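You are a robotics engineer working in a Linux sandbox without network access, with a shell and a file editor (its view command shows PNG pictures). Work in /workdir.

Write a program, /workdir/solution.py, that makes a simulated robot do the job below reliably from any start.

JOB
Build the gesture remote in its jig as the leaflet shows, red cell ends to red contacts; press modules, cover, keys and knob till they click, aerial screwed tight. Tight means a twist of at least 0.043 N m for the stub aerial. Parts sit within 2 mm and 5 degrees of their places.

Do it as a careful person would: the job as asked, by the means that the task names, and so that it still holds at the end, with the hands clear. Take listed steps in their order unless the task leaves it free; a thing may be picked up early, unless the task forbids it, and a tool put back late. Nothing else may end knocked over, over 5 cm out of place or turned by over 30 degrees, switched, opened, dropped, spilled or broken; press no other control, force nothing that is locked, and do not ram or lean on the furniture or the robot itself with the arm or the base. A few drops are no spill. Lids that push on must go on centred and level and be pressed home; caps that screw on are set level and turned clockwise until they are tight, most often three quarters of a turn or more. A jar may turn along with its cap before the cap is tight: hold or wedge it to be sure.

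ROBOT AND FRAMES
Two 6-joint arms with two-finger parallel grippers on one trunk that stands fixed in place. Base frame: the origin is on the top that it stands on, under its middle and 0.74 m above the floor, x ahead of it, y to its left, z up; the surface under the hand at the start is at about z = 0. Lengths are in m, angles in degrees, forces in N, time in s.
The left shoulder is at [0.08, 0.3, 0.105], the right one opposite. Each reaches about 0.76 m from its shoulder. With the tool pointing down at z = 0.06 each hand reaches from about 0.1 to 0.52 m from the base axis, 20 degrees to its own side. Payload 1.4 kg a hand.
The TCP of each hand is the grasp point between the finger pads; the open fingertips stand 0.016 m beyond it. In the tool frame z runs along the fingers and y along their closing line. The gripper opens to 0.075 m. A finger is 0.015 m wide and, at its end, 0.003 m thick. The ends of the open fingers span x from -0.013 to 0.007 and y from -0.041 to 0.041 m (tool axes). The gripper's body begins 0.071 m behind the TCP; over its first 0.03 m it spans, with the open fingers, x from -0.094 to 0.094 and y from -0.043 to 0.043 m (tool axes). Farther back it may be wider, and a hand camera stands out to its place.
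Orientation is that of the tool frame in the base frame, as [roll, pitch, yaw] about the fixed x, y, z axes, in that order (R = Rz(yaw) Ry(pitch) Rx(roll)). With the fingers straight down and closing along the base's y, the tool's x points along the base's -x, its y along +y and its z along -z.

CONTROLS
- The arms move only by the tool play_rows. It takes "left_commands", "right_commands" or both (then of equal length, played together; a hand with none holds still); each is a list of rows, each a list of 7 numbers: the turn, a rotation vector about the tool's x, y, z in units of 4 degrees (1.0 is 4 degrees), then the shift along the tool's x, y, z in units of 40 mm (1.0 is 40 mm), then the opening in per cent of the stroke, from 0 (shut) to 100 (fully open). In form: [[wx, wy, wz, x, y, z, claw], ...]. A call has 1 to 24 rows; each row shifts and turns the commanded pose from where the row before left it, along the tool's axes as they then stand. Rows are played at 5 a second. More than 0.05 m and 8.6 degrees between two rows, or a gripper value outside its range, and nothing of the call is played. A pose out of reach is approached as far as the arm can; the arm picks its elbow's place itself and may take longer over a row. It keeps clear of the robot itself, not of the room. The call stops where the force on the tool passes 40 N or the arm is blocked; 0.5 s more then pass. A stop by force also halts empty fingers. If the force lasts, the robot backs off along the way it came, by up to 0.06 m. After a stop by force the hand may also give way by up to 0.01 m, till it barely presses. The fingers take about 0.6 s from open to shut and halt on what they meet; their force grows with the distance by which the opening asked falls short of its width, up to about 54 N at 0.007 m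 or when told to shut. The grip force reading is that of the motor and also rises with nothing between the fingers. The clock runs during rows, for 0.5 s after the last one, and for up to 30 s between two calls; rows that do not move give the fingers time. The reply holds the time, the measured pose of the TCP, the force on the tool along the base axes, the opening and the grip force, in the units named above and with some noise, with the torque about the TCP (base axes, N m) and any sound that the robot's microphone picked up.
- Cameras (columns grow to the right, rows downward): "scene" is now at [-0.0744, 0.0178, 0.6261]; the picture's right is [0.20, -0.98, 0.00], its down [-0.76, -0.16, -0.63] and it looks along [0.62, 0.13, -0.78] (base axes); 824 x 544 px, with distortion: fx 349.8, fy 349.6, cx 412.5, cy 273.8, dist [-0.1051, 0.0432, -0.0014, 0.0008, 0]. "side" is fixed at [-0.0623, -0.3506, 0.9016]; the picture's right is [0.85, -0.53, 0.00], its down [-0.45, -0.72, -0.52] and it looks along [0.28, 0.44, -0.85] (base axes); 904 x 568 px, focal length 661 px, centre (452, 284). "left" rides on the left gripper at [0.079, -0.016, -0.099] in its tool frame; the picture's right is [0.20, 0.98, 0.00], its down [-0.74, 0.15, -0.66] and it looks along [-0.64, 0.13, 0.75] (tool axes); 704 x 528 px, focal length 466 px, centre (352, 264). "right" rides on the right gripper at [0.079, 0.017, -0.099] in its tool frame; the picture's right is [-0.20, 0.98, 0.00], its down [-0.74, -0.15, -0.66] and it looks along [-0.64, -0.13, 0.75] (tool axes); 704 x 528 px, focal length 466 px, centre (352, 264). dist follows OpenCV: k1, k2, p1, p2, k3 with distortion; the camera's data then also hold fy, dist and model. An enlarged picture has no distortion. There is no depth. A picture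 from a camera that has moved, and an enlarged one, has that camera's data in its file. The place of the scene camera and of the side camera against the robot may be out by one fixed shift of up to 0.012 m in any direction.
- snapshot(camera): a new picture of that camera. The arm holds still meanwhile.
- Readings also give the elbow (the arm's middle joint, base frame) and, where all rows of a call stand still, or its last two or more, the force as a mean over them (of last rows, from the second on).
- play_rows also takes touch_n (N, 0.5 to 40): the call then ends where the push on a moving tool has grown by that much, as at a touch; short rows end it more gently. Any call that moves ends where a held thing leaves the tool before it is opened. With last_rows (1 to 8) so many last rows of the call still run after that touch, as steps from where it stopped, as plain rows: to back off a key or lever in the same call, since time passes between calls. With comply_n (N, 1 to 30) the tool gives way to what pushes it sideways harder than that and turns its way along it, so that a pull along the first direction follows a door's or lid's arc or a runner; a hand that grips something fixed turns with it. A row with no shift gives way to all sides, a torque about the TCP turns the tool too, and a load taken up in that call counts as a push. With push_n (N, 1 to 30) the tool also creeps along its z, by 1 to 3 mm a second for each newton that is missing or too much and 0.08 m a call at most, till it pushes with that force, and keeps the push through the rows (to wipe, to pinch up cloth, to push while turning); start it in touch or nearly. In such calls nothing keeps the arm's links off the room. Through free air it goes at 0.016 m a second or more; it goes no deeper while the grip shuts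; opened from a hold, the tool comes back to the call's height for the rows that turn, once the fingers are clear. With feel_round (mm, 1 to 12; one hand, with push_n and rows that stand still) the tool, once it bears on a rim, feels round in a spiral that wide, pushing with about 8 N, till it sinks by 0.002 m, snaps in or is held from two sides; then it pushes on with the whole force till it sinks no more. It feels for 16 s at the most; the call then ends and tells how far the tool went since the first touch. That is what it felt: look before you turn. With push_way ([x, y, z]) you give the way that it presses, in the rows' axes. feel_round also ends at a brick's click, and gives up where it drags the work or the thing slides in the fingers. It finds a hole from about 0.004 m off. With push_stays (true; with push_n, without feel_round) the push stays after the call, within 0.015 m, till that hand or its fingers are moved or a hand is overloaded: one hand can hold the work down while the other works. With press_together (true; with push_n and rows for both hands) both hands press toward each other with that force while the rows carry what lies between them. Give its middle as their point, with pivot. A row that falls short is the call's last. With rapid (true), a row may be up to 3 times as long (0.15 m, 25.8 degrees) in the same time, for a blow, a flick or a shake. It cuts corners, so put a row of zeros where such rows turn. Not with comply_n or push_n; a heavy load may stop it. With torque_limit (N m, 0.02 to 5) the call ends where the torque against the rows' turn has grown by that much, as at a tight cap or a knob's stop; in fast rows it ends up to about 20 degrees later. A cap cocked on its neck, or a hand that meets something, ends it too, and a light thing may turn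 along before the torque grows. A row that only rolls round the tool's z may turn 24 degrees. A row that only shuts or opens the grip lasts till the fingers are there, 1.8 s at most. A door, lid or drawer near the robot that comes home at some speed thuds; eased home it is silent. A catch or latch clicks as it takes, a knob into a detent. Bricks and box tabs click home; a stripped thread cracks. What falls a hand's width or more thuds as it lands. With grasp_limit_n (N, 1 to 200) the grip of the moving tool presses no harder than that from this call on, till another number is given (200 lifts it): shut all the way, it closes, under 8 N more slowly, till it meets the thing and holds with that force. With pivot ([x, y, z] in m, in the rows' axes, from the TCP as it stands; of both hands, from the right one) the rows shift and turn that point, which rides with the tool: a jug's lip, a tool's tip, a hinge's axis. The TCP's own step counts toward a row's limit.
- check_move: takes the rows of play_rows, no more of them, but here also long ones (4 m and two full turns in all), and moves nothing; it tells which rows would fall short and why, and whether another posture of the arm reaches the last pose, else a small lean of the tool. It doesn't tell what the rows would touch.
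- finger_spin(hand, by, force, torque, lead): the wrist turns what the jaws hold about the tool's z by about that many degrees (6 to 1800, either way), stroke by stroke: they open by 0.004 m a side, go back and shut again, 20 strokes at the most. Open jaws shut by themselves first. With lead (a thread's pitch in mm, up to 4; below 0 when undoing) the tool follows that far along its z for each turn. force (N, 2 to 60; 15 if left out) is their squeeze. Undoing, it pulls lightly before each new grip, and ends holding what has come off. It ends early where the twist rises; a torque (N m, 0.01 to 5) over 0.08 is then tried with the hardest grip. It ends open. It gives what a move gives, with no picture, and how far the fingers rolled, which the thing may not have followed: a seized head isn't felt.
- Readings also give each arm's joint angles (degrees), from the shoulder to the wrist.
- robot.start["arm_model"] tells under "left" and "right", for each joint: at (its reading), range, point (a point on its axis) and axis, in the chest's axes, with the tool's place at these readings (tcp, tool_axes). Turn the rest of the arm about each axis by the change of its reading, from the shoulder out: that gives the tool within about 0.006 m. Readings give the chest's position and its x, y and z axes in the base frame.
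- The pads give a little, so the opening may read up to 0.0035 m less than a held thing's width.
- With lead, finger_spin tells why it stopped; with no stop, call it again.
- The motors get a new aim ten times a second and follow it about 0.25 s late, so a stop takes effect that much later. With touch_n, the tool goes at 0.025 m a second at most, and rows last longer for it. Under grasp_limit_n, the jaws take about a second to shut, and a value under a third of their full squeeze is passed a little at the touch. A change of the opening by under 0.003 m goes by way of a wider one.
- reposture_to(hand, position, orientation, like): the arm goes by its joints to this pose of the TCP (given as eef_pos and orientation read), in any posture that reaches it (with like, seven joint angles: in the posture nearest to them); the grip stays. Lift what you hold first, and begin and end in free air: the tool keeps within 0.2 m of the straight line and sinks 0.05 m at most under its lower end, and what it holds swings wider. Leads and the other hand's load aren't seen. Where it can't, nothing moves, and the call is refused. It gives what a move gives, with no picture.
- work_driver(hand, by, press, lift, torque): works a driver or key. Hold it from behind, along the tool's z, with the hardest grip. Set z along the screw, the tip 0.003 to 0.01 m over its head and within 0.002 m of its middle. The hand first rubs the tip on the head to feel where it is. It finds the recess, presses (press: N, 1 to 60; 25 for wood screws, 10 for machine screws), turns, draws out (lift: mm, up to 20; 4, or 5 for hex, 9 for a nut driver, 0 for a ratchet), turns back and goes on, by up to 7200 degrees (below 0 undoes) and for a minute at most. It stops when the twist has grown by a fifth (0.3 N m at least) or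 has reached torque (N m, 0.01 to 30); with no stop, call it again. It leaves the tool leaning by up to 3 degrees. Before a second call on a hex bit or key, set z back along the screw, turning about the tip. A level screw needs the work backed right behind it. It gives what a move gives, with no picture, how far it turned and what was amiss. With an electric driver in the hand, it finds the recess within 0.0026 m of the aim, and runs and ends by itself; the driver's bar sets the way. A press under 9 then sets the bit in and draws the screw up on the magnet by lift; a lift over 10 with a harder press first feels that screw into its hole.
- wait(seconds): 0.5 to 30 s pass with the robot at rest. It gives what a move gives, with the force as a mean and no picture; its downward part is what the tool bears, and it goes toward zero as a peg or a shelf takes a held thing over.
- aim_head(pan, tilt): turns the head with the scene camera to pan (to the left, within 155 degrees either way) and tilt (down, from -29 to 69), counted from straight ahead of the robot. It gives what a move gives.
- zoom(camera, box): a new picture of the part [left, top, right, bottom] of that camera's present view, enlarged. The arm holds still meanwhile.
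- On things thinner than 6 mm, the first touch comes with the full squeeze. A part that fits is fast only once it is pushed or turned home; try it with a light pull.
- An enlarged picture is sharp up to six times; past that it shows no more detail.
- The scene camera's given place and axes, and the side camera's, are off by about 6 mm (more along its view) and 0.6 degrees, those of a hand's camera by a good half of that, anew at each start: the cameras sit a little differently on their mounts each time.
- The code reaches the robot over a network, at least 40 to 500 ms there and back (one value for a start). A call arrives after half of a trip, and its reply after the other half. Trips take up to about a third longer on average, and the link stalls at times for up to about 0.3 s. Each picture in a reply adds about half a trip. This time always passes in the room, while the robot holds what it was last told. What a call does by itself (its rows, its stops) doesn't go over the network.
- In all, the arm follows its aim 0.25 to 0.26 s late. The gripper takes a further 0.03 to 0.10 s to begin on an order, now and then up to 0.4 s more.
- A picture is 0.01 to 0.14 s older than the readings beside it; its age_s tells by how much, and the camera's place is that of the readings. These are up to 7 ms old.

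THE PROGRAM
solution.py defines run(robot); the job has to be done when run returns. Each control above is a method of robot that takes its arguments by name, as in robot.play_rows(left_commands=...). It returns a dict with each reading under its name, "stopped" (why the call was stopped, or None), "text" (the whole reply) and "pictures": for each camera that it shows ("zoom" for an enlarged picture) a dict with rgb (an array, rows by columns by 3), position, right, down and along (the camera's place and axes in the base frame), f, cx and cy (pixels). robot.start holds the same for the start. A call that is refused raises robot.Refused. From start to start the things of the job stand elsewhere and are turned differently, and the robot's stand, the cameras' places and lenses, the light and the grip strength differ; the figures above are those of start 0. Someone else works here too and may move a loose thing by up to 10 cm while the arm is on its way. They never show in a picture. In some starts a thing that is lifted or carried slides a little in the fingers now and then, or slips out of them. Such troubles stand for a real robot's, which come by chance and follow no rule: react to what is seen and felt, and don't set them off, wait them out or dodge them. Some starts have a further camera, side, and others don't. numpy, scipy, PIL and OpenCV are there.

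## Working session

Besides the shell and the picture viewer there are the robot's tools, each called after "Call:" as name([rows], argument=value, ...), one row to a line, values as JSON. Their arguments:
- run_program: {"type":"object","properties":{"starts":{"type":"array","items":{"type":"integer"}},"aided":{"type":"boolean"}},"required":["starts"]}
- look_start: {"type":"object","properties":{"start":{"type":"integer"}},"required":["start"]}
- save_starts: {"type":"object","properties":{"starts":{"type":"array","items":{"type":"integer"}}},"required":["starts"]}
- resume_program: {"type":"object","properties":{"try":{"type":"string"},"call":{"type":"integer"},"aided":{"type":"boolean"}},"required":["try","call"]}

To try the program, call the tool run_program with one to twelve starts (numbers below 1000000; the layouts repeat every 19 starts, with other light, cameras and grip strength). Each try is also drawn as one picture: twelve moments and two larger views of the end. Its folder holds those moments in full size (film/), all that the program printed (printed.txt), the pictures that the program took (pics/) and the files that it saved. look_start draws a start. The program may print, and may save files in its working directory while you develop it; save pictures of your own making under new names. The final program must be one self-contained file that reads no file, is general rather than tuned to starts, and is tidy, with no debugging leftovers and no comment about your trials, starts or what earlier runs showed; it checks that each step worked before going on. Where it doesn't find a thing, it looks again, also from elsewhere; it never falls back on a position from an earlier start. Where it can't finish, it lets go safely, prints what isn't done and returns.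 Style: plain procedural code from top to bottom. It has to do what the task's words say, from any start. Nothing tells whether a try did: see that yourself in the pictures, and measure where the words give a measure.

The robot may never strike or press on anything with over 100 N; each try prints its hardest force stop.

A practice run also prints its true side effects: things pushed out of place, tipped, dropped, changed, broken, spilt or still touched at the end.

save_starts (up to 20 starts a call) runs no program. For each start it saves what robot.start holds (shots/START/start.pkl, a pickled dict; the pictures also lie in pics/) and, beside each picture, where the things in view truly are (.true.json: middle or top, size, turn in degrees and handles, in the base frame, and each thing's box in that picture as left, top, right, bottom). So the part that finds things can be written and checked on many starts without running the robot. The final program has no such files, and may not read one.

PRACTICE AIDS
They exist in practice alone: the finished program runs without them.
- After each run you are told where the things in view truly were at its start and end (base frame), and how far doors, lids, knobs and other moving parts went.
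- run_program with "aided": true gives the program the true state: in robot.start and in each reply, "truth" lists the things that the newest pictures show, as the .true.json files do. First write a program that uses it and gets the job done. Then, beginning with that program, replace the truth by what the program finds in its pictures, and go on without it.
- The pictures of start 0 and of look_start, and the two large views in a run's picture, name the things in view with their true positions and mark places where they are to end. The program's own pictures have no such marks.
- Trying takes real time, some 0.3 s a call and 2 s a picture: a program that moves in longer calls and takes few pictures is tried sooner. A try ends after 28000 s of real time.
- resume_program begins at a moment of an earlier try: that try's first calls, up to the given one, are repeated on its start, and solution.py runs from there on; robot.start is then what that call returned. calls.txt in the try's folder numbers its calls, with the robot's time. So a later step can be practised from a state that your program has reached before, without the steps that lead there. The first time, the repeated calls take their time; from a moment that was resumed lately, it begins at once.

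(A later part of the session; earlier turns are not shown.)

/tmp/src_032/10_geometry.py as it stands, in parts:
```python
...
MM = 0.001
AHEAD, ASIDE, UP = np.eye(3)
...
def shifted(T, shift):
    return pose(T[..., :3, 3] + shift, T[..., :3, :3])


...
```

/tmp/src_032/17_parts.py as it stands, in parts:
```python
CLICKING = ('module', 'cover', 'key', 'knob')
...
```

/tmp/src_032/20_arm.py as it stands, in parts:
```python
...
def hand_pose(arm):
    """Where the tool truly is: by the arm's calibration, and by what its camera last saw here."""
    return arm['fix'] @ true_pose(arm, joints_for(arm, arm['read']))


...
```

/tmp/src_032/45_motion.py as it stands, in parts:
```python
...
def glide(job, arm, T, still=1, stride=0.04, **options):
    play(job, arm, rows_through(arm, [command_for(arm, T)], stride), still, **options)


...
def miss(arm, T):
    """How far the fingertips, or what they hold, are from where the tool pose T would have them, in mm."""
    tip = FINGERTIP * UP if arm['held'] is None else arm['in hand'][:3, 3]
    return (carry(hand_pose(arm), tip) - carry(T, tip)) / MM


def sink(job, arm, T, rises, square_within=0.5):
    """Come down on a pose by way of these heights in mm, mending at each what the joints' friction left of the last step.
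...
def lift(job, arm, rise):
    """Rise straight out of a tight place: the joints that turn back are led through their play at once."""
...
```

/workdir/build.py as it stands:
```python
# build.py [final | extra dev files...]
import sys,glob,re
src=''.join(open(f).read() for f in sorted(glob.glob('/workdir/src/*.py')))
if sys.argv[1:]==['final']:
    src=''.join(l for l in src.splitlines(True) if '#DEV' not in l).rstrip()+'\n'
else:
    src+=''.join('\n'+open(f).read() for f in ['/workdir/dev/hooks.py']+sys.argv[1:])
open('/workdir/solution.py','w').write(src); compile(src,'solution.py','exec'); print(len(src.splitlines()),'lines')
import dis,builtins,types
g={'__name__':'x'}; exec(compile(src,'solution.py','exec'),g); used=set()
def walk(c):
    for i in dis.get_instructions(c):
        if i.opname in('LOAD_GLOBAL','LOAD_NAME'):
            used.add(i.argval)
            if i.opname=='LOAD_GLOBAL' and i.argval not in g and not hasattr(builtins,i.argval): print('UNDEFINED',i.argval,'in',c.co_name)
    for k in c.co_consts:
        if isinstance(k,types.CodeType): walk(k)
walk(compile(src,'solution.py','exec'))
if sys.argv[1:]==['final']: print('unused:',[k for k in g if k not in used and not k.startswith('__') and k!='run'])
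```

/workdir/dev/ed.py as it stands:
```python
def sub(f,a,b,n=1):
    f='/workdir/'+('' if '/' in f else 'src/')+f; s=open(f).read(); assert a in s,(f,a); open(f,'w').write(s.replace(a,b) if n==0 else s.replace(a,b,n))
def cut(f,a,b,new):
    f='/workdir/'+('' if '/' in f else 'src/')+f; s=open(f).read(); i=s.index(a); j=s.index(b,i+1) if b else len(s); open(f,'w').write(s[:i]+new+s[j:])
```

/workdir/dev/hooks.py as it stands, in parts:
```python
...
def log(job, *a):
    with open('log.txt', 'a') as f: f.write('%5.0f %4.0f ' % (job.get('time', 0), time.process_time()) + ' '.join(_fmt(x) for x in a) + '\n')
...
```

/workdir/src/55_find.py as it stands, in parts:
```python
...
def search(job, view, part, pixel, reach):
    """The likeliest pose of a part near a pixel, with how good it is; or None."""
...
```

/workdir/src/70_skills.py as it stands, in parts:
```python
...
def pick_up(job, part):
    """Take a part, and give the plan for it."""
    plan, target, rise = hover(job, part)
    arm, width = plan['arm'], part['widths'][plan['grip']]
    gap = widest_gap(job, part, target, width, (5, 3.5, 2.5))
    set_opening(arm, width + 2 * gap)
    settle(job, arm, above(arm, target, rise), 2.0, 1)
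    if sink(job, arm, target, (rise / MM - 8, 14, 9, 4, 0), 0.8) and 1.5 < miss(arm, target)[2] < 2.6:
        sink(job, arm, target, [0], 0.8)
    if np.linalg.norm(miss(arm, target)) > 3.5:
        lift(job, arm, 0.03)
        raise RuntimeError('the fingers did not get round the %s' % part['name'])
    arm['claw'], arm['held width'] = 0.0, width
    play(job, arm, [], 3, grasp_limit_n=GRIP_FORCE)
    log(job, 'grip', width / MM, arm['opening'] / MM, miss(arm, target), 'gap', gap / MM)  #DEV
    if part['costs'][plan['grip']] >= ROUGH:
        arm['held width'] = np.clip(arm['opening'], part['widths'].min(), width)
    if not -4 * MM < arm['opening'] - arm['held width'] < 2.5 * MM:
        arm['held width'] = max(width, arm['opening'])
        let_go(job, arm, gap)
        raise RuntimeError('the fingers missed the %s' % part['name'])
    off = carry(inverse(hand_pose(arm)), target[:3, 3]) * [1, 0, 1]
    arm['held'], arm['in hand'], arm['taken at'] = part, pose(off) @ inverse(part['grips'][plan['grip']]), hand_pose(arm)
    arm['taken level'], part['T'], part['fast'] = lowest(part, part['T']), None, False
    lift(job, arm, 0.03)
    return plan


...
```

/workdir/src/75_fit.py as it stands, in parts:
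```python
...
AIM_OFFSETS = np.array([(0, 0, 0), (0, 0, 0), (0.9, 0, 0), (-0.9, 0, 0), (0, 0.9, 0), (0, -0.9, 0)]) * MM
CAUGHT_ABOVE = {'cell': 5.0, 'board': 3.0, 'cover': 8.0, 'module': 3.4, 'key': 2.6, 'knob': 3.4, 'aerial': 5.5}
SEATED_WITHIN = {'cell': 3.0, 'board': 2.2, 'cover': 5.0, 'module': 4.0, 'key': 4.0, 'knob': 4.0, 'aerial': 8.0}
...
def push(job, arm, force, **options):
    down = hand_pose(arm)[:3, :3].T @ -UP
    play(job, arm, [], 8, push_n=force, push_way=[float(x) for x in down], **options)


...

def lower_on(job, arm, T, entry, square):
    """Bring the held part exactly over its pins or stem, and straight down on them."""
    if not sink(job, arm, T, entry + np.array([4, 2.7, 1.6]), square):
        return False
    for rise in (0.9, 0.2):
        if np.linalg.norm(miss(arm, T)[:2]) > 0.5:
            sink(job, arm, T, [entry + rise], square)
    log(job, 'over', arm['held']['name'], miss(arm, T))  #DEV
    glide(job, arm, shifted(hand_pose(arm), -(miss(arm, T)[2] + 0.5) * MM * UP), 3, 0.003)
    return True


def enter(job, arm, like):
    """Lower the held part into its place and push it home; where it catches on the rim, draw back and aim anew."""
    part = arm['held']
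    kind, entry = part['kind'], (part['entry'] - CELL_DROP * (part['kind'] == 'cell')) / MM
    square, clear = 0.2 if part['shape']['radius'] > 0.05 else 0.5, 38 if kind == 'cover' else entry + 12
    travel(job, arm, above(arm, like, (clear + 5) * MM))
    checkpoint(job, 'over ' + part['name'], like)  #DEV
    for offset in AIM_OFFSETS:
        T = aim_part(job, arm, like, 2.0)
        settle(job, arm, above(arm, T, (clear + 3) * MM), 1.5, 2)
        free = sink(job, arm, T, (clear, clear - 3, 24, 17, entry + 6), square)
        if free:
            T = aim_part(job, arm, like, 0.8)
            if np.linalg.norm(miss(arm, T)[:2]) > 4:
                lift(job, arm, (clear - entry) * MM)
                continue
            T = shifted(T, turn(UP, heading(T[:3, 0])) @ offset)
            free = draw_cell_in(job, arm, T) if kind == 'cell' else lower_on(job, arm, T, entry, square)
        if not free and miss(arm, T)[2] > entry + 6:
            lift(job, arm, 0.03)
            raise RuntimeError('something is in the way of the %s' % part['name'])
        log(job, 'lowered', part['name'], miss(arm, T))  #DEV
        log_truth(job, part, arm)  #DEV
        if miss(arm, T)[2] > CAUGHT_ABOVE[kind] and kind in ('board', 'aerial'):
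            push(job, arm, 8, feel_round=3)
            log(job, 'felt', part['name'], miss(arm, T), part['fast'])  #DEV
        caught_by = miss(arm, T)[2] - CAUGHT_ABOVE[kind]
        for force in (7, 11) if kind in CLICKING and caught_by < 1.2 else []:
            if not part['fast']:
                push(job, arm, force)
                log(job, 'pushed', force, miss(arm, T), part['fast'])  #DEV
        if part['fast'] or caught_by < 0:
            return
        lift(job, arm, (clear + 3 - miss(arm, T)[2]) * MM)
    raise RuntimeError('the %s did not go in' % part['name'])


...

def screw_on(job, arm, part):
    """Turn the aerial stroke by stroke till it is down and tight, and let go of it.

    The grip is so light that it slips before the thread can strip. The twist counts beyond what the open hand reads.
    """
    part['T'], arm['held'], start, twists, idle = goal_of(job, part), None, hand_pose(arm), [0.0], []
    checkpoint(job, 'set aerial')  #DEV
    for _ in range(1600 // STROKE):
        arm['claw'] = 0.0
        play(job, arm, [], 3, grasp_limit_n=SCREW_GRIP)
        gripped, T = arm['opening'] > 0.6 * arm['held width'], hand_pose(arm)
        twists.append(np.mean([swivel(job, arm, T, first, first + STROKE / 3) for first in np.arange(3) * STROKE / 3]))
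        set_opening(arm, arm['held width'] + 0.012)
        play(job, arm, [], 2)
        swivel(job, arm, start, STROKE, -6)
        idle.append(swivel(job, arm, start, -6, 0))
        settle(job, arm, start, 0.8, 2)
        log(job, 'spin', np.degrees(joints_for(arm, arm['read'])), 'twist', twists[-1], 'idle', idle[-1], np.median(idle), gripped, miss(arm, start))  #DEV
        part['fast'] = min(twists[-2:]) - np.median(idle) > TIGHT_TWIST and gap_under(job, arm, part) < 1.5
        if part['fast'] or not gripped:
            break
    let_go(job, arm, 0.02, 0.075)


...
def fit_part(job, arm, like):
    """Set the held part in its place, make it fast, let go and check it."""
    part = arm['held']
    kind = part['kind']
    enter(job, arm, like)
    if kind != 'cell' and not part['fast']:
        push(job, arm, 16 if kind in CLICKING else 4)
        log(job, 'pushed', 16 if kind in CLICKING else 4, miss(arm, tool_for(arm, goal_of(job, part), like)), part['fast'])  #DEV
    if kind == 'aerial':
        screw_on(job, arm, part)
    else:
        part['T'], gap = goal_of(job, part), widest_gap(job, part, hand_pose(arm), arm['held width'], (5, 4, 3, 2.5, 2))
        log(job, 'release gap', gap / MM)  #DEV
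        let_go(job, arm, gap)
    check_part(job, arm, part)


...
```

```bash
cd /workdir && python dev/cells.py 32 | cut -c1-190; grep -c tipped runs/032_*/log.txt | tr '\n' ' '; grep -h 'NOT YET' runs/032_*/log.txt | cut -c11-70
```

```text
15   192 0 l t24 |  0.2 -0.6  6.7 | -3.9 -0.6  3.9 | -3.7 -0.1  2.4 | 2.0 |  1.0  0.0 -1.1 -0.2 -10.1 -0.6 OK 
15   278 1 r t 2 | -0.0  0.4  4.8 |  2.3  0.8  6.2 |  2.9  0.5  3.8 | 5.0 | -1.2 -0.0 -0.7 -0.1 -4.5 0.3 OK 
15   447 2 l t 8 |  0.8  0.4  6.7 | -4.6 -0.4  5.1 | -4.4  0.4  2.9 | 2.0 |  0.6  0.2 -0.3 -0.8 1.5 -0.1 OK 
16   155 0 l t 1 | -0.2 -0.1  6.5 | -4.1  0.5  6.0 | -3.3  0.4  2.6 | 2.0 |  0.7  0.1 -0.6 0.3 2.8 0.4 OK 
16   213 1 r t 2 | -0.6  0.1  6.5 |  3.8  0.9  4.9 |  3.7  1.5  0.8 | 5.0 | -1.4 -0.4 -1.0 -0.1 13.0 0.0 OK 
16   273 2 l t 1 |  0.0 -0.2  5.4 | -3.1 -0.0  3.2 | -3.5  0.9  1.8 | 5.0 |  0.8  0.2 -0.4 0.1 3.3 -0.4 OK 
17   185 0 l t 9 | -0.6 -0.1  6.5 | -4.1  0.4  5.5 | -3.9  0.5  2.4 | 5.0 |  0.4  0.1 -0.6 0.7 -4.7 -0.5 OK 
17   236 1 l t 6 | -0.1  0.5  6.8 |  7.0  0.2  7.5 |  5.0 -0.8  1.3 | 5.0 |  0.1  0.4 -0.8 0.1 -4.4 -0.1 OK 
17   723 4 l t 1 | -0.4 -0.2  6.1 | -3.0  0.8  4.8 | -3.0  1.0  0.6 | 2.0 |  0.6  0.4 -0.5 0.5 7.2 0.4 OK 
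18   173 0 r t10 |  0.4 -0.3  5.5 | -5.0  2.2  7.7 | -4.3 -1.1  2.2 | 2.0 |  0.3 -0.7 -0.5 0.1 1.7 0.1 OK 
18   219 1 r t18 |  1.3 -0.0  4.4 |  4.6  0.2  6.5 |  4.6  1.0  0.7 | 5.0 | -0.6  0.3 -0.2 2.3 12.6 0.4 OK 
18   270 2 l t 0 |  0.7 -0.0  6.5 | -4.4  0.9  5.6 | -4.0  0.8  2.6 | 3.0 |  0.3 -0.3 -0.3 0.6 -2.0 0.2 OK 
20   184 0 l t 1 |  0.3 -0.4  6.6 | -4.7 -1.2  2.8 | -4.7  0.1  2.3 | 2.0 | -0.1 -0.5 -0.1 0.7 -0.8 0.0 OK 
20   231 1 l t10 |  0.3  0.6  7.1 |  5.3  1.0  6.3 |  4.2 -1.2  1.7 | 5.0 | -0.2 -0.2 -1.0 -0.1 9.8 0.2 OK 
20   283 2 l t 0 |  0.0  0.2  5.9 | -4.7  1.0  4.0 | -4.7  0.5  2.3 | 2.0 |  0.3 -0.1 -0.2 -0.1 2.7 0.1 OK 
21   145 0 l t 2 | -0.7 -1.2  5.6 | -2.5 -0.3  3.7 | -3.3 -0.3  1.2 | 2.5 |  0.9 -0.4 -0.9 0.1 11.9 0.1 OK 
21   184 1 l t18 |  0.8 -0.1  6.5 |  5.7 -0.1  8.0 |  4.5 -0.4  2.2 | 5.0 | -0.9 -0.4 -0.7 0.5 -10.8 0.2 OK 
21   253 2 r t20 |  0.3 -0.3  7.3 | -3.5  0.4  6.5 | -2.7 -1.2  0.3 | 5.0 | -0.0  0.3 -0.3 0.7 -2.1 0.2 OK 
22   170 0 r t19 |  0.0 -0.4  7.6 | -4.6  0.8  7.8 | -4.0 -1.5  1.8 | 5.0 | -0.9 -0.3 -1.0 0.1 -5.6 0.3 OK 
22   221 1 l t18 |  0.4  0.2  5.8 |  6.0  1.3  8.1 |  4.4 -0.9  1.1 | 5.0 | -0.2 -0.3 -0.1 0.2 1.5 -0.2 OK 
22   280 2 r t10 | -0.5  0.4  7.6 | -4.7 -0.2  5.8 | -4.1  0.1  1.3 | 2.0 | -0.7  0.1 -0.3 4.3 2.5 1.0 OK 
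24   432 0 r t10 |  0.6 -1.0  4.3 | -6.0  1.1  7.2 | -5.2 -1.2  2.9 | 2.0 | -1.0 -0.3 -0.6 2.2 3.5 0.6 OK 
24   497 1 l t10 |  0.3  0.6  4.5 |  7.0  2.1  8.8 |  5.4  0.6  1.0 | 5.0 | -1.2 -1.4  0.0 0.4 0.8 -0.0 OK 
25   163 0 r t15 |  0.4 -0.4  6.0 | -3.8  0.1  6.4 | -3.1 -1.0  2.2 | 5.0 | -0.6 -0.4 -0.9 -0.1 11.1 0.2 OK 
25   282 1 r t 1 |  0.1  0.2  6.4 |  3.4  1.4  6.0 |  2.7  1.3  0.3 | 5.0 | -0.6 -0.3 -0.3 2.2 5.1 0.4 OK 
25   331 2 r t 3 | -0.1  0.5  6.5 | -4.4 -0.5  5.1 | -3.8 -1.0  1.5 | 2.0 |  1.0 -0.3 -0.8 -2.1 -9.0 0.4 OK 
26   154 0 r t 1 | -0.4  1.0  7.8 | -4.6  1.4  6.2 | -4.4 -0.7  1.5 | 5.0 | -0.5  0.3 -0.9 0.0 11.9 0.0 OK 
26   192 1 r t10 |  0.1  0.1  5.3 |  5.3  0.7  3.9 |  4.7  0.5  2.3 | 5.0 | -0.4 -0.4 -0.3 -0.1 -4.3 0.1 OK 
26   240 2 l t 0 | -0.4 -0.3  5.6 | -3.9  0.3  6.1 | -3.6  1.3  0.7 | 2.0 |  0.4  0.1  0.2 -2.0 -0.6 -0.3 OK 
28   134 0 r t 9 | -0.2 -0.2  6.1 | -4.1  2.1  5.6 | -3.4 -1.2 -0.1 | 2.5 | -0.9 -0.5 -1.1 1.1 -1.7 0.4 OK 
28   224 1 l t 5 | -0.9  1.0  4.4 |  3.5  0.9  6.1 |  2.3 -0.9  0.0 | 5.0 | -0.5  0.2 -0.2 0.2 0.9 0.1 OK 
28   277 2 r t 2 |  0.0  0.6  7.6 | -5.3  0.6  4.5 | -5.4  0.0  2.9 | 5.0 | -0.6  0.1 -1.2 -0.1 1.1 0.3 OK 
30   141 0 r t10 | -0.5  0.2  5.2 | -4.5  1.2  5.1 | -4.3 -1.0  2.9 | 2.0 | -0.4  0.2 -1.2 1.4 2.8 0.5 OK 
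30   185 1 r t 1 |  0.9 -0.1  4.8 |  2.6  0.7  6.5 |  2.9  1.0  2.6 | 5.0 | -1.3 -0.4 -1.1 -0.2 -12.2 -0.1 OK 
30   230 2 l t 1 | -1.0  0.2  4.4 | -3.4  2.5  6.8 | -3.7  2.4  4.7 | 3.0 |  1.2 -0.4 -0.8 -0.1 -9.2 0.5 OK 
runs/032_start115/log.txt:0 runs/032_start116/log.txt:0 runs/032_start117/log.txt:0 runs/032_start118/log.txt:0 runs/032_start120/log.txt:0 runs/032_start121/log.txt:0 runs/032_start122/log.txt:0 runs/032_start124/log.txt:0 runs/032_start125/log.txt:0 runs/032_start126/log.txt:0 runs/032_start128/log.txt:0 runs/032_start130/log.txt:0  NOT YET tilt module fast False off inf
 NOT YET tilt module fast False off inf
 NOT YET board fast False off 7.96
```

```bash
cd /workdir && cat dev/clicks.py | head -30; python dev/clicks.py 32 | tail -30 | cut -c1-170
```

```text
import sys,glob,re,collections
import numpy as np
offs=collections.defaultdict(list); first=collections.Counter()
for r in sys.argv[1:]:
  for f in sorted(glob.glob('runs/%03d_start*/log.txt'%int(r))):
    seq=[]; name=None
    for l in open(f):
        w=l.split()
        if len(w)<3: continue
        if w[2]=='lowered': name=l.split('lowered ')[1].split(' [')[0]; seq.append('L%s'%re.findall(r'(-?[\d.]+)\]',l)[0])
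        elif w[2]=='felt': seq.append('F'+('!' if 'True' in l.split('time')[0] else ''))
        elif w[2] in('pushed','pressed'): seq.append(w[2][1]+w[3]+('!' if w[-1]=='True' else ''))
        elif w[2]=='placed': last=re.findall(r'\] ([\d.]+) \[',l)[0]
        elif w[2] in('DONE','NOT'):
            k=[x for x in ('cell','board','module','buzzer','cover','key','knob','aerial') if x in l][0]
            if k not in('cell','board','aerial'):
                s=' '.join(seq)
                if 'fast True' in l: offs[k].append((float(w[-1]),float(last)))
                if 'u16' in s or 'r10' in s or 'F' in s or s.count('L')>1: print(f[5:17],w[0],name,s,w[2],w[-1])
                else: first[k,seq[-1][:3] if seq and seq[-1][0]=='u' else 'L']+=1
            seq=[]
print(sorted(first.items()))
for k,v in offs.items():
    v=np.array(v); print(k,len(v),'worst off',np.sort(v[:,0])[-6:],'least share',np.sort(v[:,1])[:6])
032_start115 846 cover L3.4 u7 u11 u16 r10 r18 DONE 0.68
032_start116 696 cover L1.2 u7 u11 u16! DONE 0.71
032_start117 1208 cover L3.1 u7 u11 u16 r10 r18 DONE 0.47
032_start118 761 green key L4.3 L0.6 u7 u11! DONE 0.48
032_start118 815 red key L4.2 L0.2 u7! DONE 0.16
032_start122 637 cover L2.7 u7 u11 u16! DONE 0.83
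032_start126 472 radio module L4.3 u7 u11 L2.7 u7 u11! DONE 0.63
032_start128 422 tilt module L3.2 u7 u11 u16 NOT inf
032_start128 861 cover L0.5 u7 u11 u16 r10 r18 r26 r10! DONE 0.89
032_start130 612 cover L3.6 u7 u11 u16 r10 r18 r26 r10 r18! DONE 0.82
032_start130 751 yellow key L4.7 L1.2 u7 u11! DONE 0.17
032_start130 935 white key L4.4 L1.2 u7 u11! DONE 0.21
[(('buzzer', 'L'), 4), (('buzzer', 'u7!'), 7), (('cover', 'L'), 1), (('cover', 'u7!'), 4), (('key', 'L'), 1), (('key', 'u11'), 31), (('key', 'u7!'), 30), (('knob', 'L'), 
module 33 worst off [0.88 0.9  0.93 1.05 1.09 1.7 ] least share [0.3  0.31 0.33 0.34 0.34 0.37]
buzzer 11 worst off [0.31 0.31 0.49 0.55 0.65 0.74] least share [0.36 0.39 0.41 0.42 0.47 0.49]
cover 11 worst off [0.68 0.71 0.82 0.83 0.89 0.9 ] least share [0.59 0.62 0.64 0.68 0.69 0.69]
key 66 worst off [0.8  0.89 0.9  0.92 1.07 1.18] least share [0.29 0.49 0.54 0.56 0.56 0.58]
knob 11 worst off [0.46 0.52 0.66 0.69 0.74 0.9 ] least share [0.5  0.53 0.56 0.57 0.59 0.6 ]
```

```bash
cd /workdir && grep -l 'NOT YET' runs/032_*/log.txt; grep -v -E '  search|checkpoint|  sink' runs/032_start128/log.txt | awk '$1>=385 && $1<=560' | cut -c1-150 | grep -v -E 'locate|remote' | head -90
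```

```text
runs/032_start128/log.txt
  391   62 grip 18.00 17.40 [-0.6 -0.3 0.2] gap 5.00
  400   62   view 67 aim
  400   62 in hand tilt module 0.50 [0.3 -0.3 -0.8 0.7 0.0 0.4] w 17.40 []
  400   62   view 68 hand tilt module
  400   62 aimed 0.47 0.76
  405   62   view 69 aim
  405   62 in hand tilt module 0.49 [-0.0 -0.0 -0.1 0.3 -0.4 0.3] w 17.40 []
  405   62   view 70 hand tilt module
  405   62 aimed 0.38 1.24
  408   62 over tilt module [-1.9 -2.3 5.5]
  410   62 lowered tilt module [-1.6 -3.2 3.2]
  412   62 pushed 7 [-1.2 -3.1 3.2] False
  414   62 pushed 11 [-0.9 -2.9 2.4] False
  417   62 pushed 16 [-0.7 -2.5 1.5] False
  417   63 release gap 5.00
  422   63   view 71 aim
  422   63 placed tilt module [14.0 21.2 18.9] 0.11 [-1.7 1.1 3.9 0.5 -1.1 -0.7] off 3.66
  422   63   view 72 placed tilt module
  422   63 NOT YET tilt module fast False off inf
  437   63   view 73 aim
  437   63 placed tilt module [13.2 18.3 18.7] 0.10 [-1.1 1.1 5.2 0.2 -3.9 -2.4] off 3.27
  437   63   view 74 placed tilt module
  437   63 NOT YET tilt module fast False off inf
  437   64 plan tilt module left 3.72 False tilt 10.50 5.22 4.70  (to [345.0 170.0 25.2] 5.00)
  440   65   view 75 look tilt module
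  440   65 look tilt module (0.53 0.71) [-2.1 -0.4 -0.8] 32.26 40.75
  440   66 plan tilt module left 4.73 False tilt 12.28 5.85 88.71  (to [345.0 215.0 24.9] 5.00)
  449   67   view 76 look tilt module
  449   67 look tilt module (0.59 0.86) [2.7 -0.1 -3.7] 29.11 36.63
  449   68 plan tilt module left 4.50 False tilt 9.71 4.87 5.37  (to [345.0 215.0 24.9] 5.00)
  459   68 grip 22.00 21.30 [0.2 -1.8 1.0] gap 3.50
  467   68 in hand tilt module 0.51 [2.2 -0.0 -1.8 0.5 3.6 -0.0] w 21.30 []
  467   68   view 77 hand tilt module
  474   69   view 78 look tilt module
  474   69 look tilt module (0.67 0.91) [-1.3 0.4 -1.7] 2.87 15.64
  490   69   view 79 aim
  490   69 placed board [44.1 63.7 61.9] 0.35 [1.7 -0.7 3.8 1.8 -2.1 -2.1] off 7.96
  490   69   view 80 placed board
  490   69 NOT YET board fast False off 7.96
  490   70 plan board right 3.08 False tilt 2.76 5.90 3.59  (to [255.0 -340.0 32.5] 0.00)
  494   70   view 81 look board
  494   70 look board (0.38 0.67) [0.5 0.1 -0.7] 3.11 35.83
  494   71 plan board right 3.02 False tilt 3.11 2.21 0.41  (to [255.0 -340.0 32.5] 0.00)
  503   71 grip 42.00 41.30 [-0.5 0.3 -0.3] gap 5.00
  510   73 in hand board 0.38 [0.6 -0.0 0.5 0.1 -0.1 -0.4] w 41.30 [37.6 37.3 38.6 37.5 17.6 15.9 16.1 12.2]
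  510   73   view 82 hand board
  519   73   view 83 look board
  519   73 look board (0.47 0.64) [-0.7 2.1 -0.5] 0.95 16.22
  528   73   view 84 aim
  528   74 placed cell [100.9 75.6 52.1 89.0 53.9 79.6] 0.60 [0.1 0.1 -0.2 0.5 -5.0 0.0] off 0.22
  528   74   view 85 placed cell
  528   74 DONE cell fast False off 0.22
  531   74   view 86 aim
  531   75 placed cell [90.5 88.0 74.5 88.5 88.2 77.9] 0.49 [0.1 -0.7 0.9 1.0 -0.6 -0.1] off 0.53
  531   75   view 87 placed cell
  531   75 DONE cell fast False off 0.53
  548   75   view 88 aim
  548   76 placed cell [103.4 82.1 46.5 94.0 83.6 67.4] 0.64 [0.3 -1.0 -1.0 0.2 11.4 -0.1] off 0.45
  548   76   view 89 placed cell
  548   76 DONE cell fast False off 0.45
  548   76 plan board right 0.80 True tilt 0.95 391.80 86.36  
```

```bash
cd /workdir && awk '$1>=400 && $1<=411' runs/032_start128/log.txt | grep -E 'sink|over|lowered|locate|remote' | cut -c1-120; python - <<'EOF'
import glob,re,numpy as np,collections
res=collections.defaultdict(list)
for f in sorted(glob.glob('runs/032_start*/log.txt')+glob.glob('runs/027_start*/log.txt')):
    L=open(f).read().split('\n')
    for i,l in enumerate(L):
        m=re.search(r' over (\D+) \[(.*)\]',l)
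        if m and 'checkpoint' not in l and 'lowered' in L[i+1]+L[i+2]:
            lo=[x for x in L[i+1:i+3] if 'lowered' in x][0]
            a=np.array(m.group(2).split(),float); b=np.array(re.search(r'\[(.*)\]',lo).group(1).split(),float)
            out='?'
            for x in L[i+3:i+60]:
                if ' aimed ' in x: out='again';break
                if 'DONE' in x: out='ok';break
                if 'NOT YET' in x or 'ERR' in x: out='BAD';break
            k=m.group(1).split()[-1]
            res[k].append((round(np.hypot(*a[:2]),1),a[2],round(np.hypot(*b[:2]),1),b[2],out))
for k,v in res.items():
    print(k,len(v)); v.sort(key=lambda x:-x[2]); print('   ',[tuple(map(lambda y: y if isinstance(y,str) else float(y),x)) for x in v[:7]]); print('    not ok',[tuple(map(lambda y: y if isinstance(y,str) else float(y),x)) for x in v if x[4] in('BAD','again')])
EOF
```

```text
  400   62 checkpoint 280 over tilt module
  400   62 locate right 0.52 [1.1 -0.7 -1.2 -0.2 0.5 -0.1]
  400   62 remote 0.42 [-0.1 0.1 -0.1 0.0 0.0 0.1]
  403   62    sink 18.00 [-0.9 -0.5 19.6] [-0.0 -0.1 -0.1] F 2.00
  404   62    sink 15.00 [-0.1 -0.0 16.8] [0.1 -0.3 -0.1] F 1.70
  405   62    sink 12.00 [-0.7 0.8 11.5] [0.1 -0.3 0.0] F 0.50
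  405   62 locate right 0.54 [1.3 -0.9 0.0 -0.2 0.1 -0.1]
  405   62 remote 0.41 [-0.1 0.0 -0.0 -0.0 0.1 0.1]
  406   62    sink 10.00 [0.8 2.4 12.5] [0.5 -0.7 -0.1] F 2.80
  408   62    sink 8.70 [1.2 0.3 9.0] [0.2 -0.2 -0.1] F 2.20
  408   62    sink 7.60 [-1.9 -2.3 5.5] [-0.4 0.3 -0.1] F 1.20
  408   62 over tilt module [-1.9 -2.3 5.5]
  410   62 lowered tilt module [-1.6 -3.2 3.2]
board 28
    [(0.8, 7.4, 3.8, 4.9, 'again'), (1.5, 6.4, 2.0, 4.3, 'again'), (0.1, 9.4, 2.0, 3.5, 'BAD'), (1.3, 7.1, 1.6, 1.7, 'ok'), (1.2, 6.6, 1.5, 3.4, 'again'), (1.0, 8.2, 1.4, 0.6, 'ok'), (0.4, 8.6, 1.3, -0.1, 'ok')]
    not ok [(0.8, 7.4, 3.8, 4.9, 'again'), (1.5, 6.4, 2.0, 4.3, 'again'), (0.1, 9.4, 2.0, 3.5, 'BAD'), (1.2, 6.6, 1.5, 3.4, 'again'), (0.7, 8.0, 0.5, 4.8, 'again')]
module 65
    [(3.0, 5.5, 3.6, 3.2, 'BAD'), (0.4, 7.5, 3.0, 4.2, 'ok'), (2.1, 5.5, 2.7, 3.5, 'ok'), (3.5, 7.5, 2.6, 4.3, 'again'), (1.6, 6.3, 2.1, 3.6, 'ok'), (1.1, 6.6, 1.6, 4.7, 'ok'), (1.5, 6.0, 1.6, 2.5, 'ok')]
    not ok [(3.0, 5.5, 3.6, 3.2, 'BAD'), (3.5, 7.5, 2.6, 4.3, 'again'), (0.4, 8.8, 0.4, 5.3, 'again')]
buzzer 21
    [(2.1, 5.2, 2.2, 0.6, 'ok'), (0.4, 3.8, 1.5, 0.5, 'ok'), (0.4, 7.7, 1.3, 0.6, 'ok'), (0.4, 8.3, 1.0, 0.4, 'ok'), (0.8, 5.6, 0.8, 0.9, 'ok'), (0.4, 6.2, 0.8, 1.5, 'ok'), (0.7, 5.9, 0.8, 1.2, 'ok')]
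    not ok []
cover 21
    [(2.7, 1.4, 2.6, 1.0, 'ok'), (1.3, 5.6, 2.5, -1.1, 'ok'), (0.4, 5.8, 1.4, 3.6, 'ok'), (0.2, 4.5, 1.3, 1.0, 'ok'), (0.7, 4.6, 1.0, 3.4, 'BAD'), (0.9, 4.6, 1.0, -1.4, 'ok'), (0.3, 4.1, 0.9, 2.5, 'BAD')]
    not ok [(0.7, 4.6, 1.0, 3.4, 'BAD'), (0.3, 4.1, 0.9, 2.5, 'BAD'), (1.1, 5.8, 0.8, 3.3, 'BAD'), (0.1, 4.6, 0.7, 3.5, 'BAD'), (0.3, 6.3, 0.7, 3.1, 'BAD')]
key 126
    [(3.6, 6.5, 4.8, 4.3, 'again'), (2.3, 7.3, 3.8, 4.4, 'again'), (0.2, 10.9, 3.5, 4.7, 'again'), (0.3, 9.1, 2.8, 3.4, 'again'), (0.4, 10.5, 2.4, 4.4, 'again'), (0.2, 9.2, 2.1, 1.6, 'ok'), (1.7, 6.1, 1.9, 4.2, 'again')]
    not ok [(3.6, 6.5, 4.8, 4.3, 'again'), (2.3, 7.3, 3.8, 4.4, 'again'), (0.2, 10.9, 3.5, 4.7, 'again'), (0.3, 9.1, 2.8, 3.4, 'again'), (0.4, 10.5, 2.4, 4.4, 'again'), (1.7, 6.1, 1.9, 4.2, 'again')]
knob 20
    [(1.0, 9.0, 1.9, 0.4, 'ok'), (0.4, 9.4, 1.6, 1.1, 'ok'), (0.7, 7.4, 1.4, 1.4, 'ok'), (0.4, 8.2, 1.1, 0.6, 'ok'), (0.4, 8.6, 1.0, 1.2, 'ok'), (0.4, 8.7, 0.9, 1.1, 'ok'), (0.8, 7.4, 0.9, 1.8, 'ok')]
    not ok []
aerial 21
    [(2.7, 8.1, 2.9, 6.2, 'again'), (1.0, 8.5, 1.7, 3.3, 'ok'), (0.4, 8.3, 1.3, 2.9, 'ok'), (0.1, 9.2, 1.3, 3.0, 'ok'), (1.2, 8.8, 1.2, 1.6, 'ok'), (0.3, 8.3, 1.0, 2.0, 'ok'), (0.6, 7.0, 1.0, 2.4, 'ok')]
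    not ok [(2.7, 8.1, 2.9, 6.2, 'again')]
```

```bash
cd /workdir && cat > /tmp/e5.py <<'EOF'
import sys; sys.path.insert(0, 'dev')
from ed import *
cut('src/75_fit.py', 'def lower_on', 'def enter', '''def lower_on(job, arm, T, entry, square):
    """Bring the held part exactly over its pins or stem, and straight down on them; where the arm jerks aside, begin again."""
    for again in range(3):
        if again:
            lift(job, arm, (entry + 10 - miss(arm, T)[2]) * MM)
        if not sink(job, arm, T, entry + np.array([6.5] * (again > 0) + [4, 2.7, 1.6]), square):
            return False
        for rise in (0.9, 0.2):
            if np.linalg.norm(miss(arm, T)[:2]) > 0.5:
                sink(job, arm, T, [entry + rise], square)
        log(job, 'over', arm['held']['name'], miss(arm, T))  #DEV
        if np.linalg.norm(miss(arm, T)[:2]) < 1.7:
            break
    glide(job, arm, shifted(hand_pose(arm), -(miss(arm, T)[2] + 0.5) * MM * UP), 3, 0.003)
    return True


def push_home(job, arm, T):
    """Push the held part down. True if it has clicked, or lies so low in its place that it may be let go."""
    part = arm['held']
    kind = part['kind']
    if kind in ('board', 'aerial') and miss(arm, T)[2] > CAUGHT_ABOVE[kind]:
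        push(job, arm, 8, feel_round=3)
        log(job, 'felt', part['name'], miss(arm, T), part['fast'])  #DEV
    if miss(arm, T)[2] > CAUGHT_ABOVE[kind]:
        return part['fast']
    for force in (7, 11, 16) if kind in CLICKING else [4] * (kind != 'cell'):
        if not part['fast'] and (force < 16 or kind == 'cover' or miss(arm, T)[2] < 1.2):
            push(job, arm, force)
            log(job, 'pushed', force, miss(arm, T), part['fast'])  #DEV
    return part['fast'] or kind not in ('module', 'key', 'knob')


''')
cut('src/75_fit.py', "        if miss(arm, T)[2] > CAUGHT_ABOVE[kind] and kind in ('board', 'aerial'):", "        lift(job, arm, (clear + 3 - miss", '''        if push_home(job, arm, T):
            return
''')
cut('src/75_fit.py', "    kind = part['kind']\n    enter(job, arm, like)", "        screw_on(job, arm, part)\n    else:", '''    enter(job, arm, like)
    if part['kind'] == 'aerial':
''')
sub('src/75_fit.py', "'cover': 8.0, 'module': 3.4, 'key': 2.6, 'knob': 3.4, 'aerial': 5.5}", "'cover': 8.0, 'module': 4.6, 'key': 3.8, 'knob': 4.2, 'aerial': 5.5}")
sub('src/70_skills.py', '''    if sink(job, arm, target, (rise / MM - 8, 14, 9, 4, 0), 0.8) and 1.5 < miss(arm, target)[2] < 2.6:
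        sink(job, arm, target, [0], 0.8)
''', '''    unladen = arm['borne']
    free = sink(job, arm, target, (rise / MM - 8, 14, 9, 4, 0), 0.8)
    for _ in range(2):
        if free and 1.5 < miss(arm, target)[2] < (6 if arm['borne'] < unladen else 2.6):
            free = sink(job, arm, target, [0], 0.8)
''')
EOF
python /tmp/e5.py; sed -n '/^def enter/,/^def fit_at/p;/^def fit_part/,/^def look_over/p' src/75_fit.py
```

```text
def enter(job, arm, like):
    """Lower the held part into its place and push it home; where it catches on the rim, draw back and aim anew."""
    part = arm['held']
    kind, entry = part['kind'], (part['entry'] - CELL_DROP * (part['kind'] == 'cell')) / MM
    square, clear = 0.2 if part['shape']['radius'] > 0.05 else 0.5, 38 if kind == 'cover' else entry + 12
    travel(job, arm, above(arm, like, (clear + 5) * MM))
    checkpoint(job, 'over ' + part['name'], like)  #DEV
    for offset in AIM_OFFSETS:
        T = aim_part(job, arm, like, 2.0)
        settle(job, arm, above(arm, T, (clear + 3) * MM), 1.5, 2)
        free = sink(job, arm, T, (clear, clear - 3, 24, 17, entry + 6), square)
        if free:
            T = aim_part(job, arm, like, 0.8)
            if np.linalg.norm(miss(arm, T)[:2]) > 4:
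                lift(job, arm, (clear - entry) * MM)
                continue
            T = shifted(T, turn(UP, heading(T[:3, 0])) @ offset)
            free = draw_cell_in(job, arm, T) if kind == 'cell' else lower_on(job, arm, T, entry, square)
        if not free and miss(arm, T)[2] > entry + 6:
            lift(job, arm, 0.03)
            raise RuntimeError('something is in the way of the %s' % part['name'])
        log(job, 'lowered', part['name'], miss(arm, T))  #DEV
        log_truth(job, part, arm)  #DEV
        if push_home(job, arm, T):
            return
        lift(job, arm, (clear + 3 - miss(arm, T)[2]) * MM)
    raise RuntimeError('the %s did not go in' % part['name'])


def fit_at_place(job, view, part):
def fit_part(job, arm, like):
    """Set the held part in its place, make it fast, let go and check it."""
    part = arm['held']
    enter(job, arm, like)
    if part['kind'] == 'aerial':
        screw_on(job, arm, part)
    else:
        part['T'], gap = goal_of(job, part), widest_gap(job, part, hand_pose(arm), arm['held width'], (5, 4, 3, 2.5, 2))
        log(job, 'release gap', gap / MM)  #DEV
        let_go(job, arm, gap)
    check_part(job, arm, part)


def look_over(job, part):
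```

```bash
cd /workdir && python - <<'EOF'
import sys; sys.path.insert(0, 'dev')
from ed import *
sub('src/75_fit.py', "if np.linalg.norm(miss(arm, T)[:2]) < 1.7:", "if np.linalg.norm(miss(arm, T)[:2]) < 1.7 or miss(arm, T)[2] < entry - 2:")
sub('src/75_fit.py', "'knob': 4.2,", "'knob': 4.6,")
EOF
grep -h -E '^ *[0-9]+ +[0-9]+ (spin|gap under)' runs/032_start116/log.txt | tail -6 | cut -c1-170; for s in 115 116 117 118 120 121 122 125 126 128 130; do echo $s $(grep -c ' spin ' runs/032_start$s/log.txt) $(grep ' spin ' runs/032_start$s/log.txt | tail -3 | sed 's/.*twist//; s/idle.*//' | tr '\n' ' ') $(grep ' spin ' runs/032_start$s/log.txt | tail -1 | sed 's/.*idle//' | cut -c1-12) $(grep 'gap under' runs/032_start$s/log.txt | cut -c21-60); done; grep -h 'reply' runs/032_*/log.txt | grep -v -E "snap" | cut -c12-230 | head -30
```

```text
 1332   89 spin [-49.7 39.9 57.2 62.8 -10.6 -30.4] twist 0.04 idle 0.03 0.03 True [0.6 -0.6 0.6]
 1347   89 spin [-49.8 39.9 57.1 63.0 -10.7 -30.5] twist 0.03 idle 0.03 0.03 True [0.2 0.1 0.5]
 1365   89 spin [-49.8 39.8 57.9 62.5 -10.6 -30.4] twist 0.03 idle 0.02 0.03 True [-0.6 0.4 -1.8]
 1382   90 spin [-49.6 39.6 57.9 62.5 -10.5 -30.4] twist 0.22 idle 0.05 0.03 True [0.2 0.7 -0.5]
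 1400   90 spin [-49.8 40.0 57.8 62.5 -10.4 -30.6] twist 0.20 idle 0.05 0.03 True [-1.0 -0.5 -3.0]
 1400   90 gap under 0.81 [-0.2 0.0 -0.1 0.5 0.5 0.1]
115 16 0.13 0.17 0.17 0.05 0.05 T 0.67 [-0.4 -0.2 0.0 0.0 1.2 0.4]
116 15 0.03 0.22 0.20 0.05 0.03 T 0.81 [-0.2 0.0 -0.1 0.5 0.5 0.1]
117 15 0.08 0.19 0.21 0.04 0.03 T 0.71 [0.3 0.4 -0.9 -0.2 0.2 0.0]
118 15 0.07 0.20 0.22 0.04 0.05 T 0.63 [-0.1 0.5 -2.6 -0.2 1.1 -0.3]
120 15 0.04 0.14 0.20 0.04 0.03 T 0.71 [-0.2 -0.2 -0.3 -0.0 1.1 0.5]
121 15 0.03 0.14 0.21 0.05 0.04 T 0.71 [0.2 0.0 -0.7 0.1 0.2 -0.5]
122 15 0.06 0.18 0.17 0.03 0.03 T 0.80 [-0.3 -0.1 -0.0 0.2 0.6 0.2]
125 15 0.05 0.16 0.16 0.07 0.06 T 0.76 [-0.4 0.2 1.0 0.6 1.0 0.1]
126 15 0.07 0.18 0.21 0.05 0.06 T 0.80 [-0.7 -0.1 1.0 0.0 1.4 -0.3]
128 16 0.14 0.18 0.18 0.08 0.06 T 0.76 [-0.3 0.2 0.2 0.7 0.8 0.2]
130 15 0.05 0.17 0.22 0.06 0.04 T 0.75 [0.0 0.3 -1.3 -0.1 0.4 -0.0]
  reply 247 stopped in row 10 (left hand): the held thing left the tool; the commanded pose is now the measured one  F [-4.1 2.2 -0.9] [-0.2 -0.8 0.1]
  reply 290 stopped in row 2 (left hand): the force on the tool changed by as much as was asked; the commanded pose now li  F [-0.6 -1.1 1.7] [0.2 -1.1 -0.7]
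  reply 94 stopped in row 15 (right hand): the held thing left the tool; the commanded pose is now the measured one  F [0.1 0.3 -0.4] [4.0 3.1 2.2]
  reply 118 stopped in row 2 (left hand): the force on the tool changed by as much as was asked; the commanded pose now li  F [0.0 -0.5 2.0] [0.5 -0.5 0.3]
```

```bash
cd /workdir
python build.py; python -m pyflakes solution.py 2>&1 | head; rm -rf /tmp/src_033; cp -r src /tmp/src_033
```

```text
2568 lines
python3.13: No module named pyflakes
```

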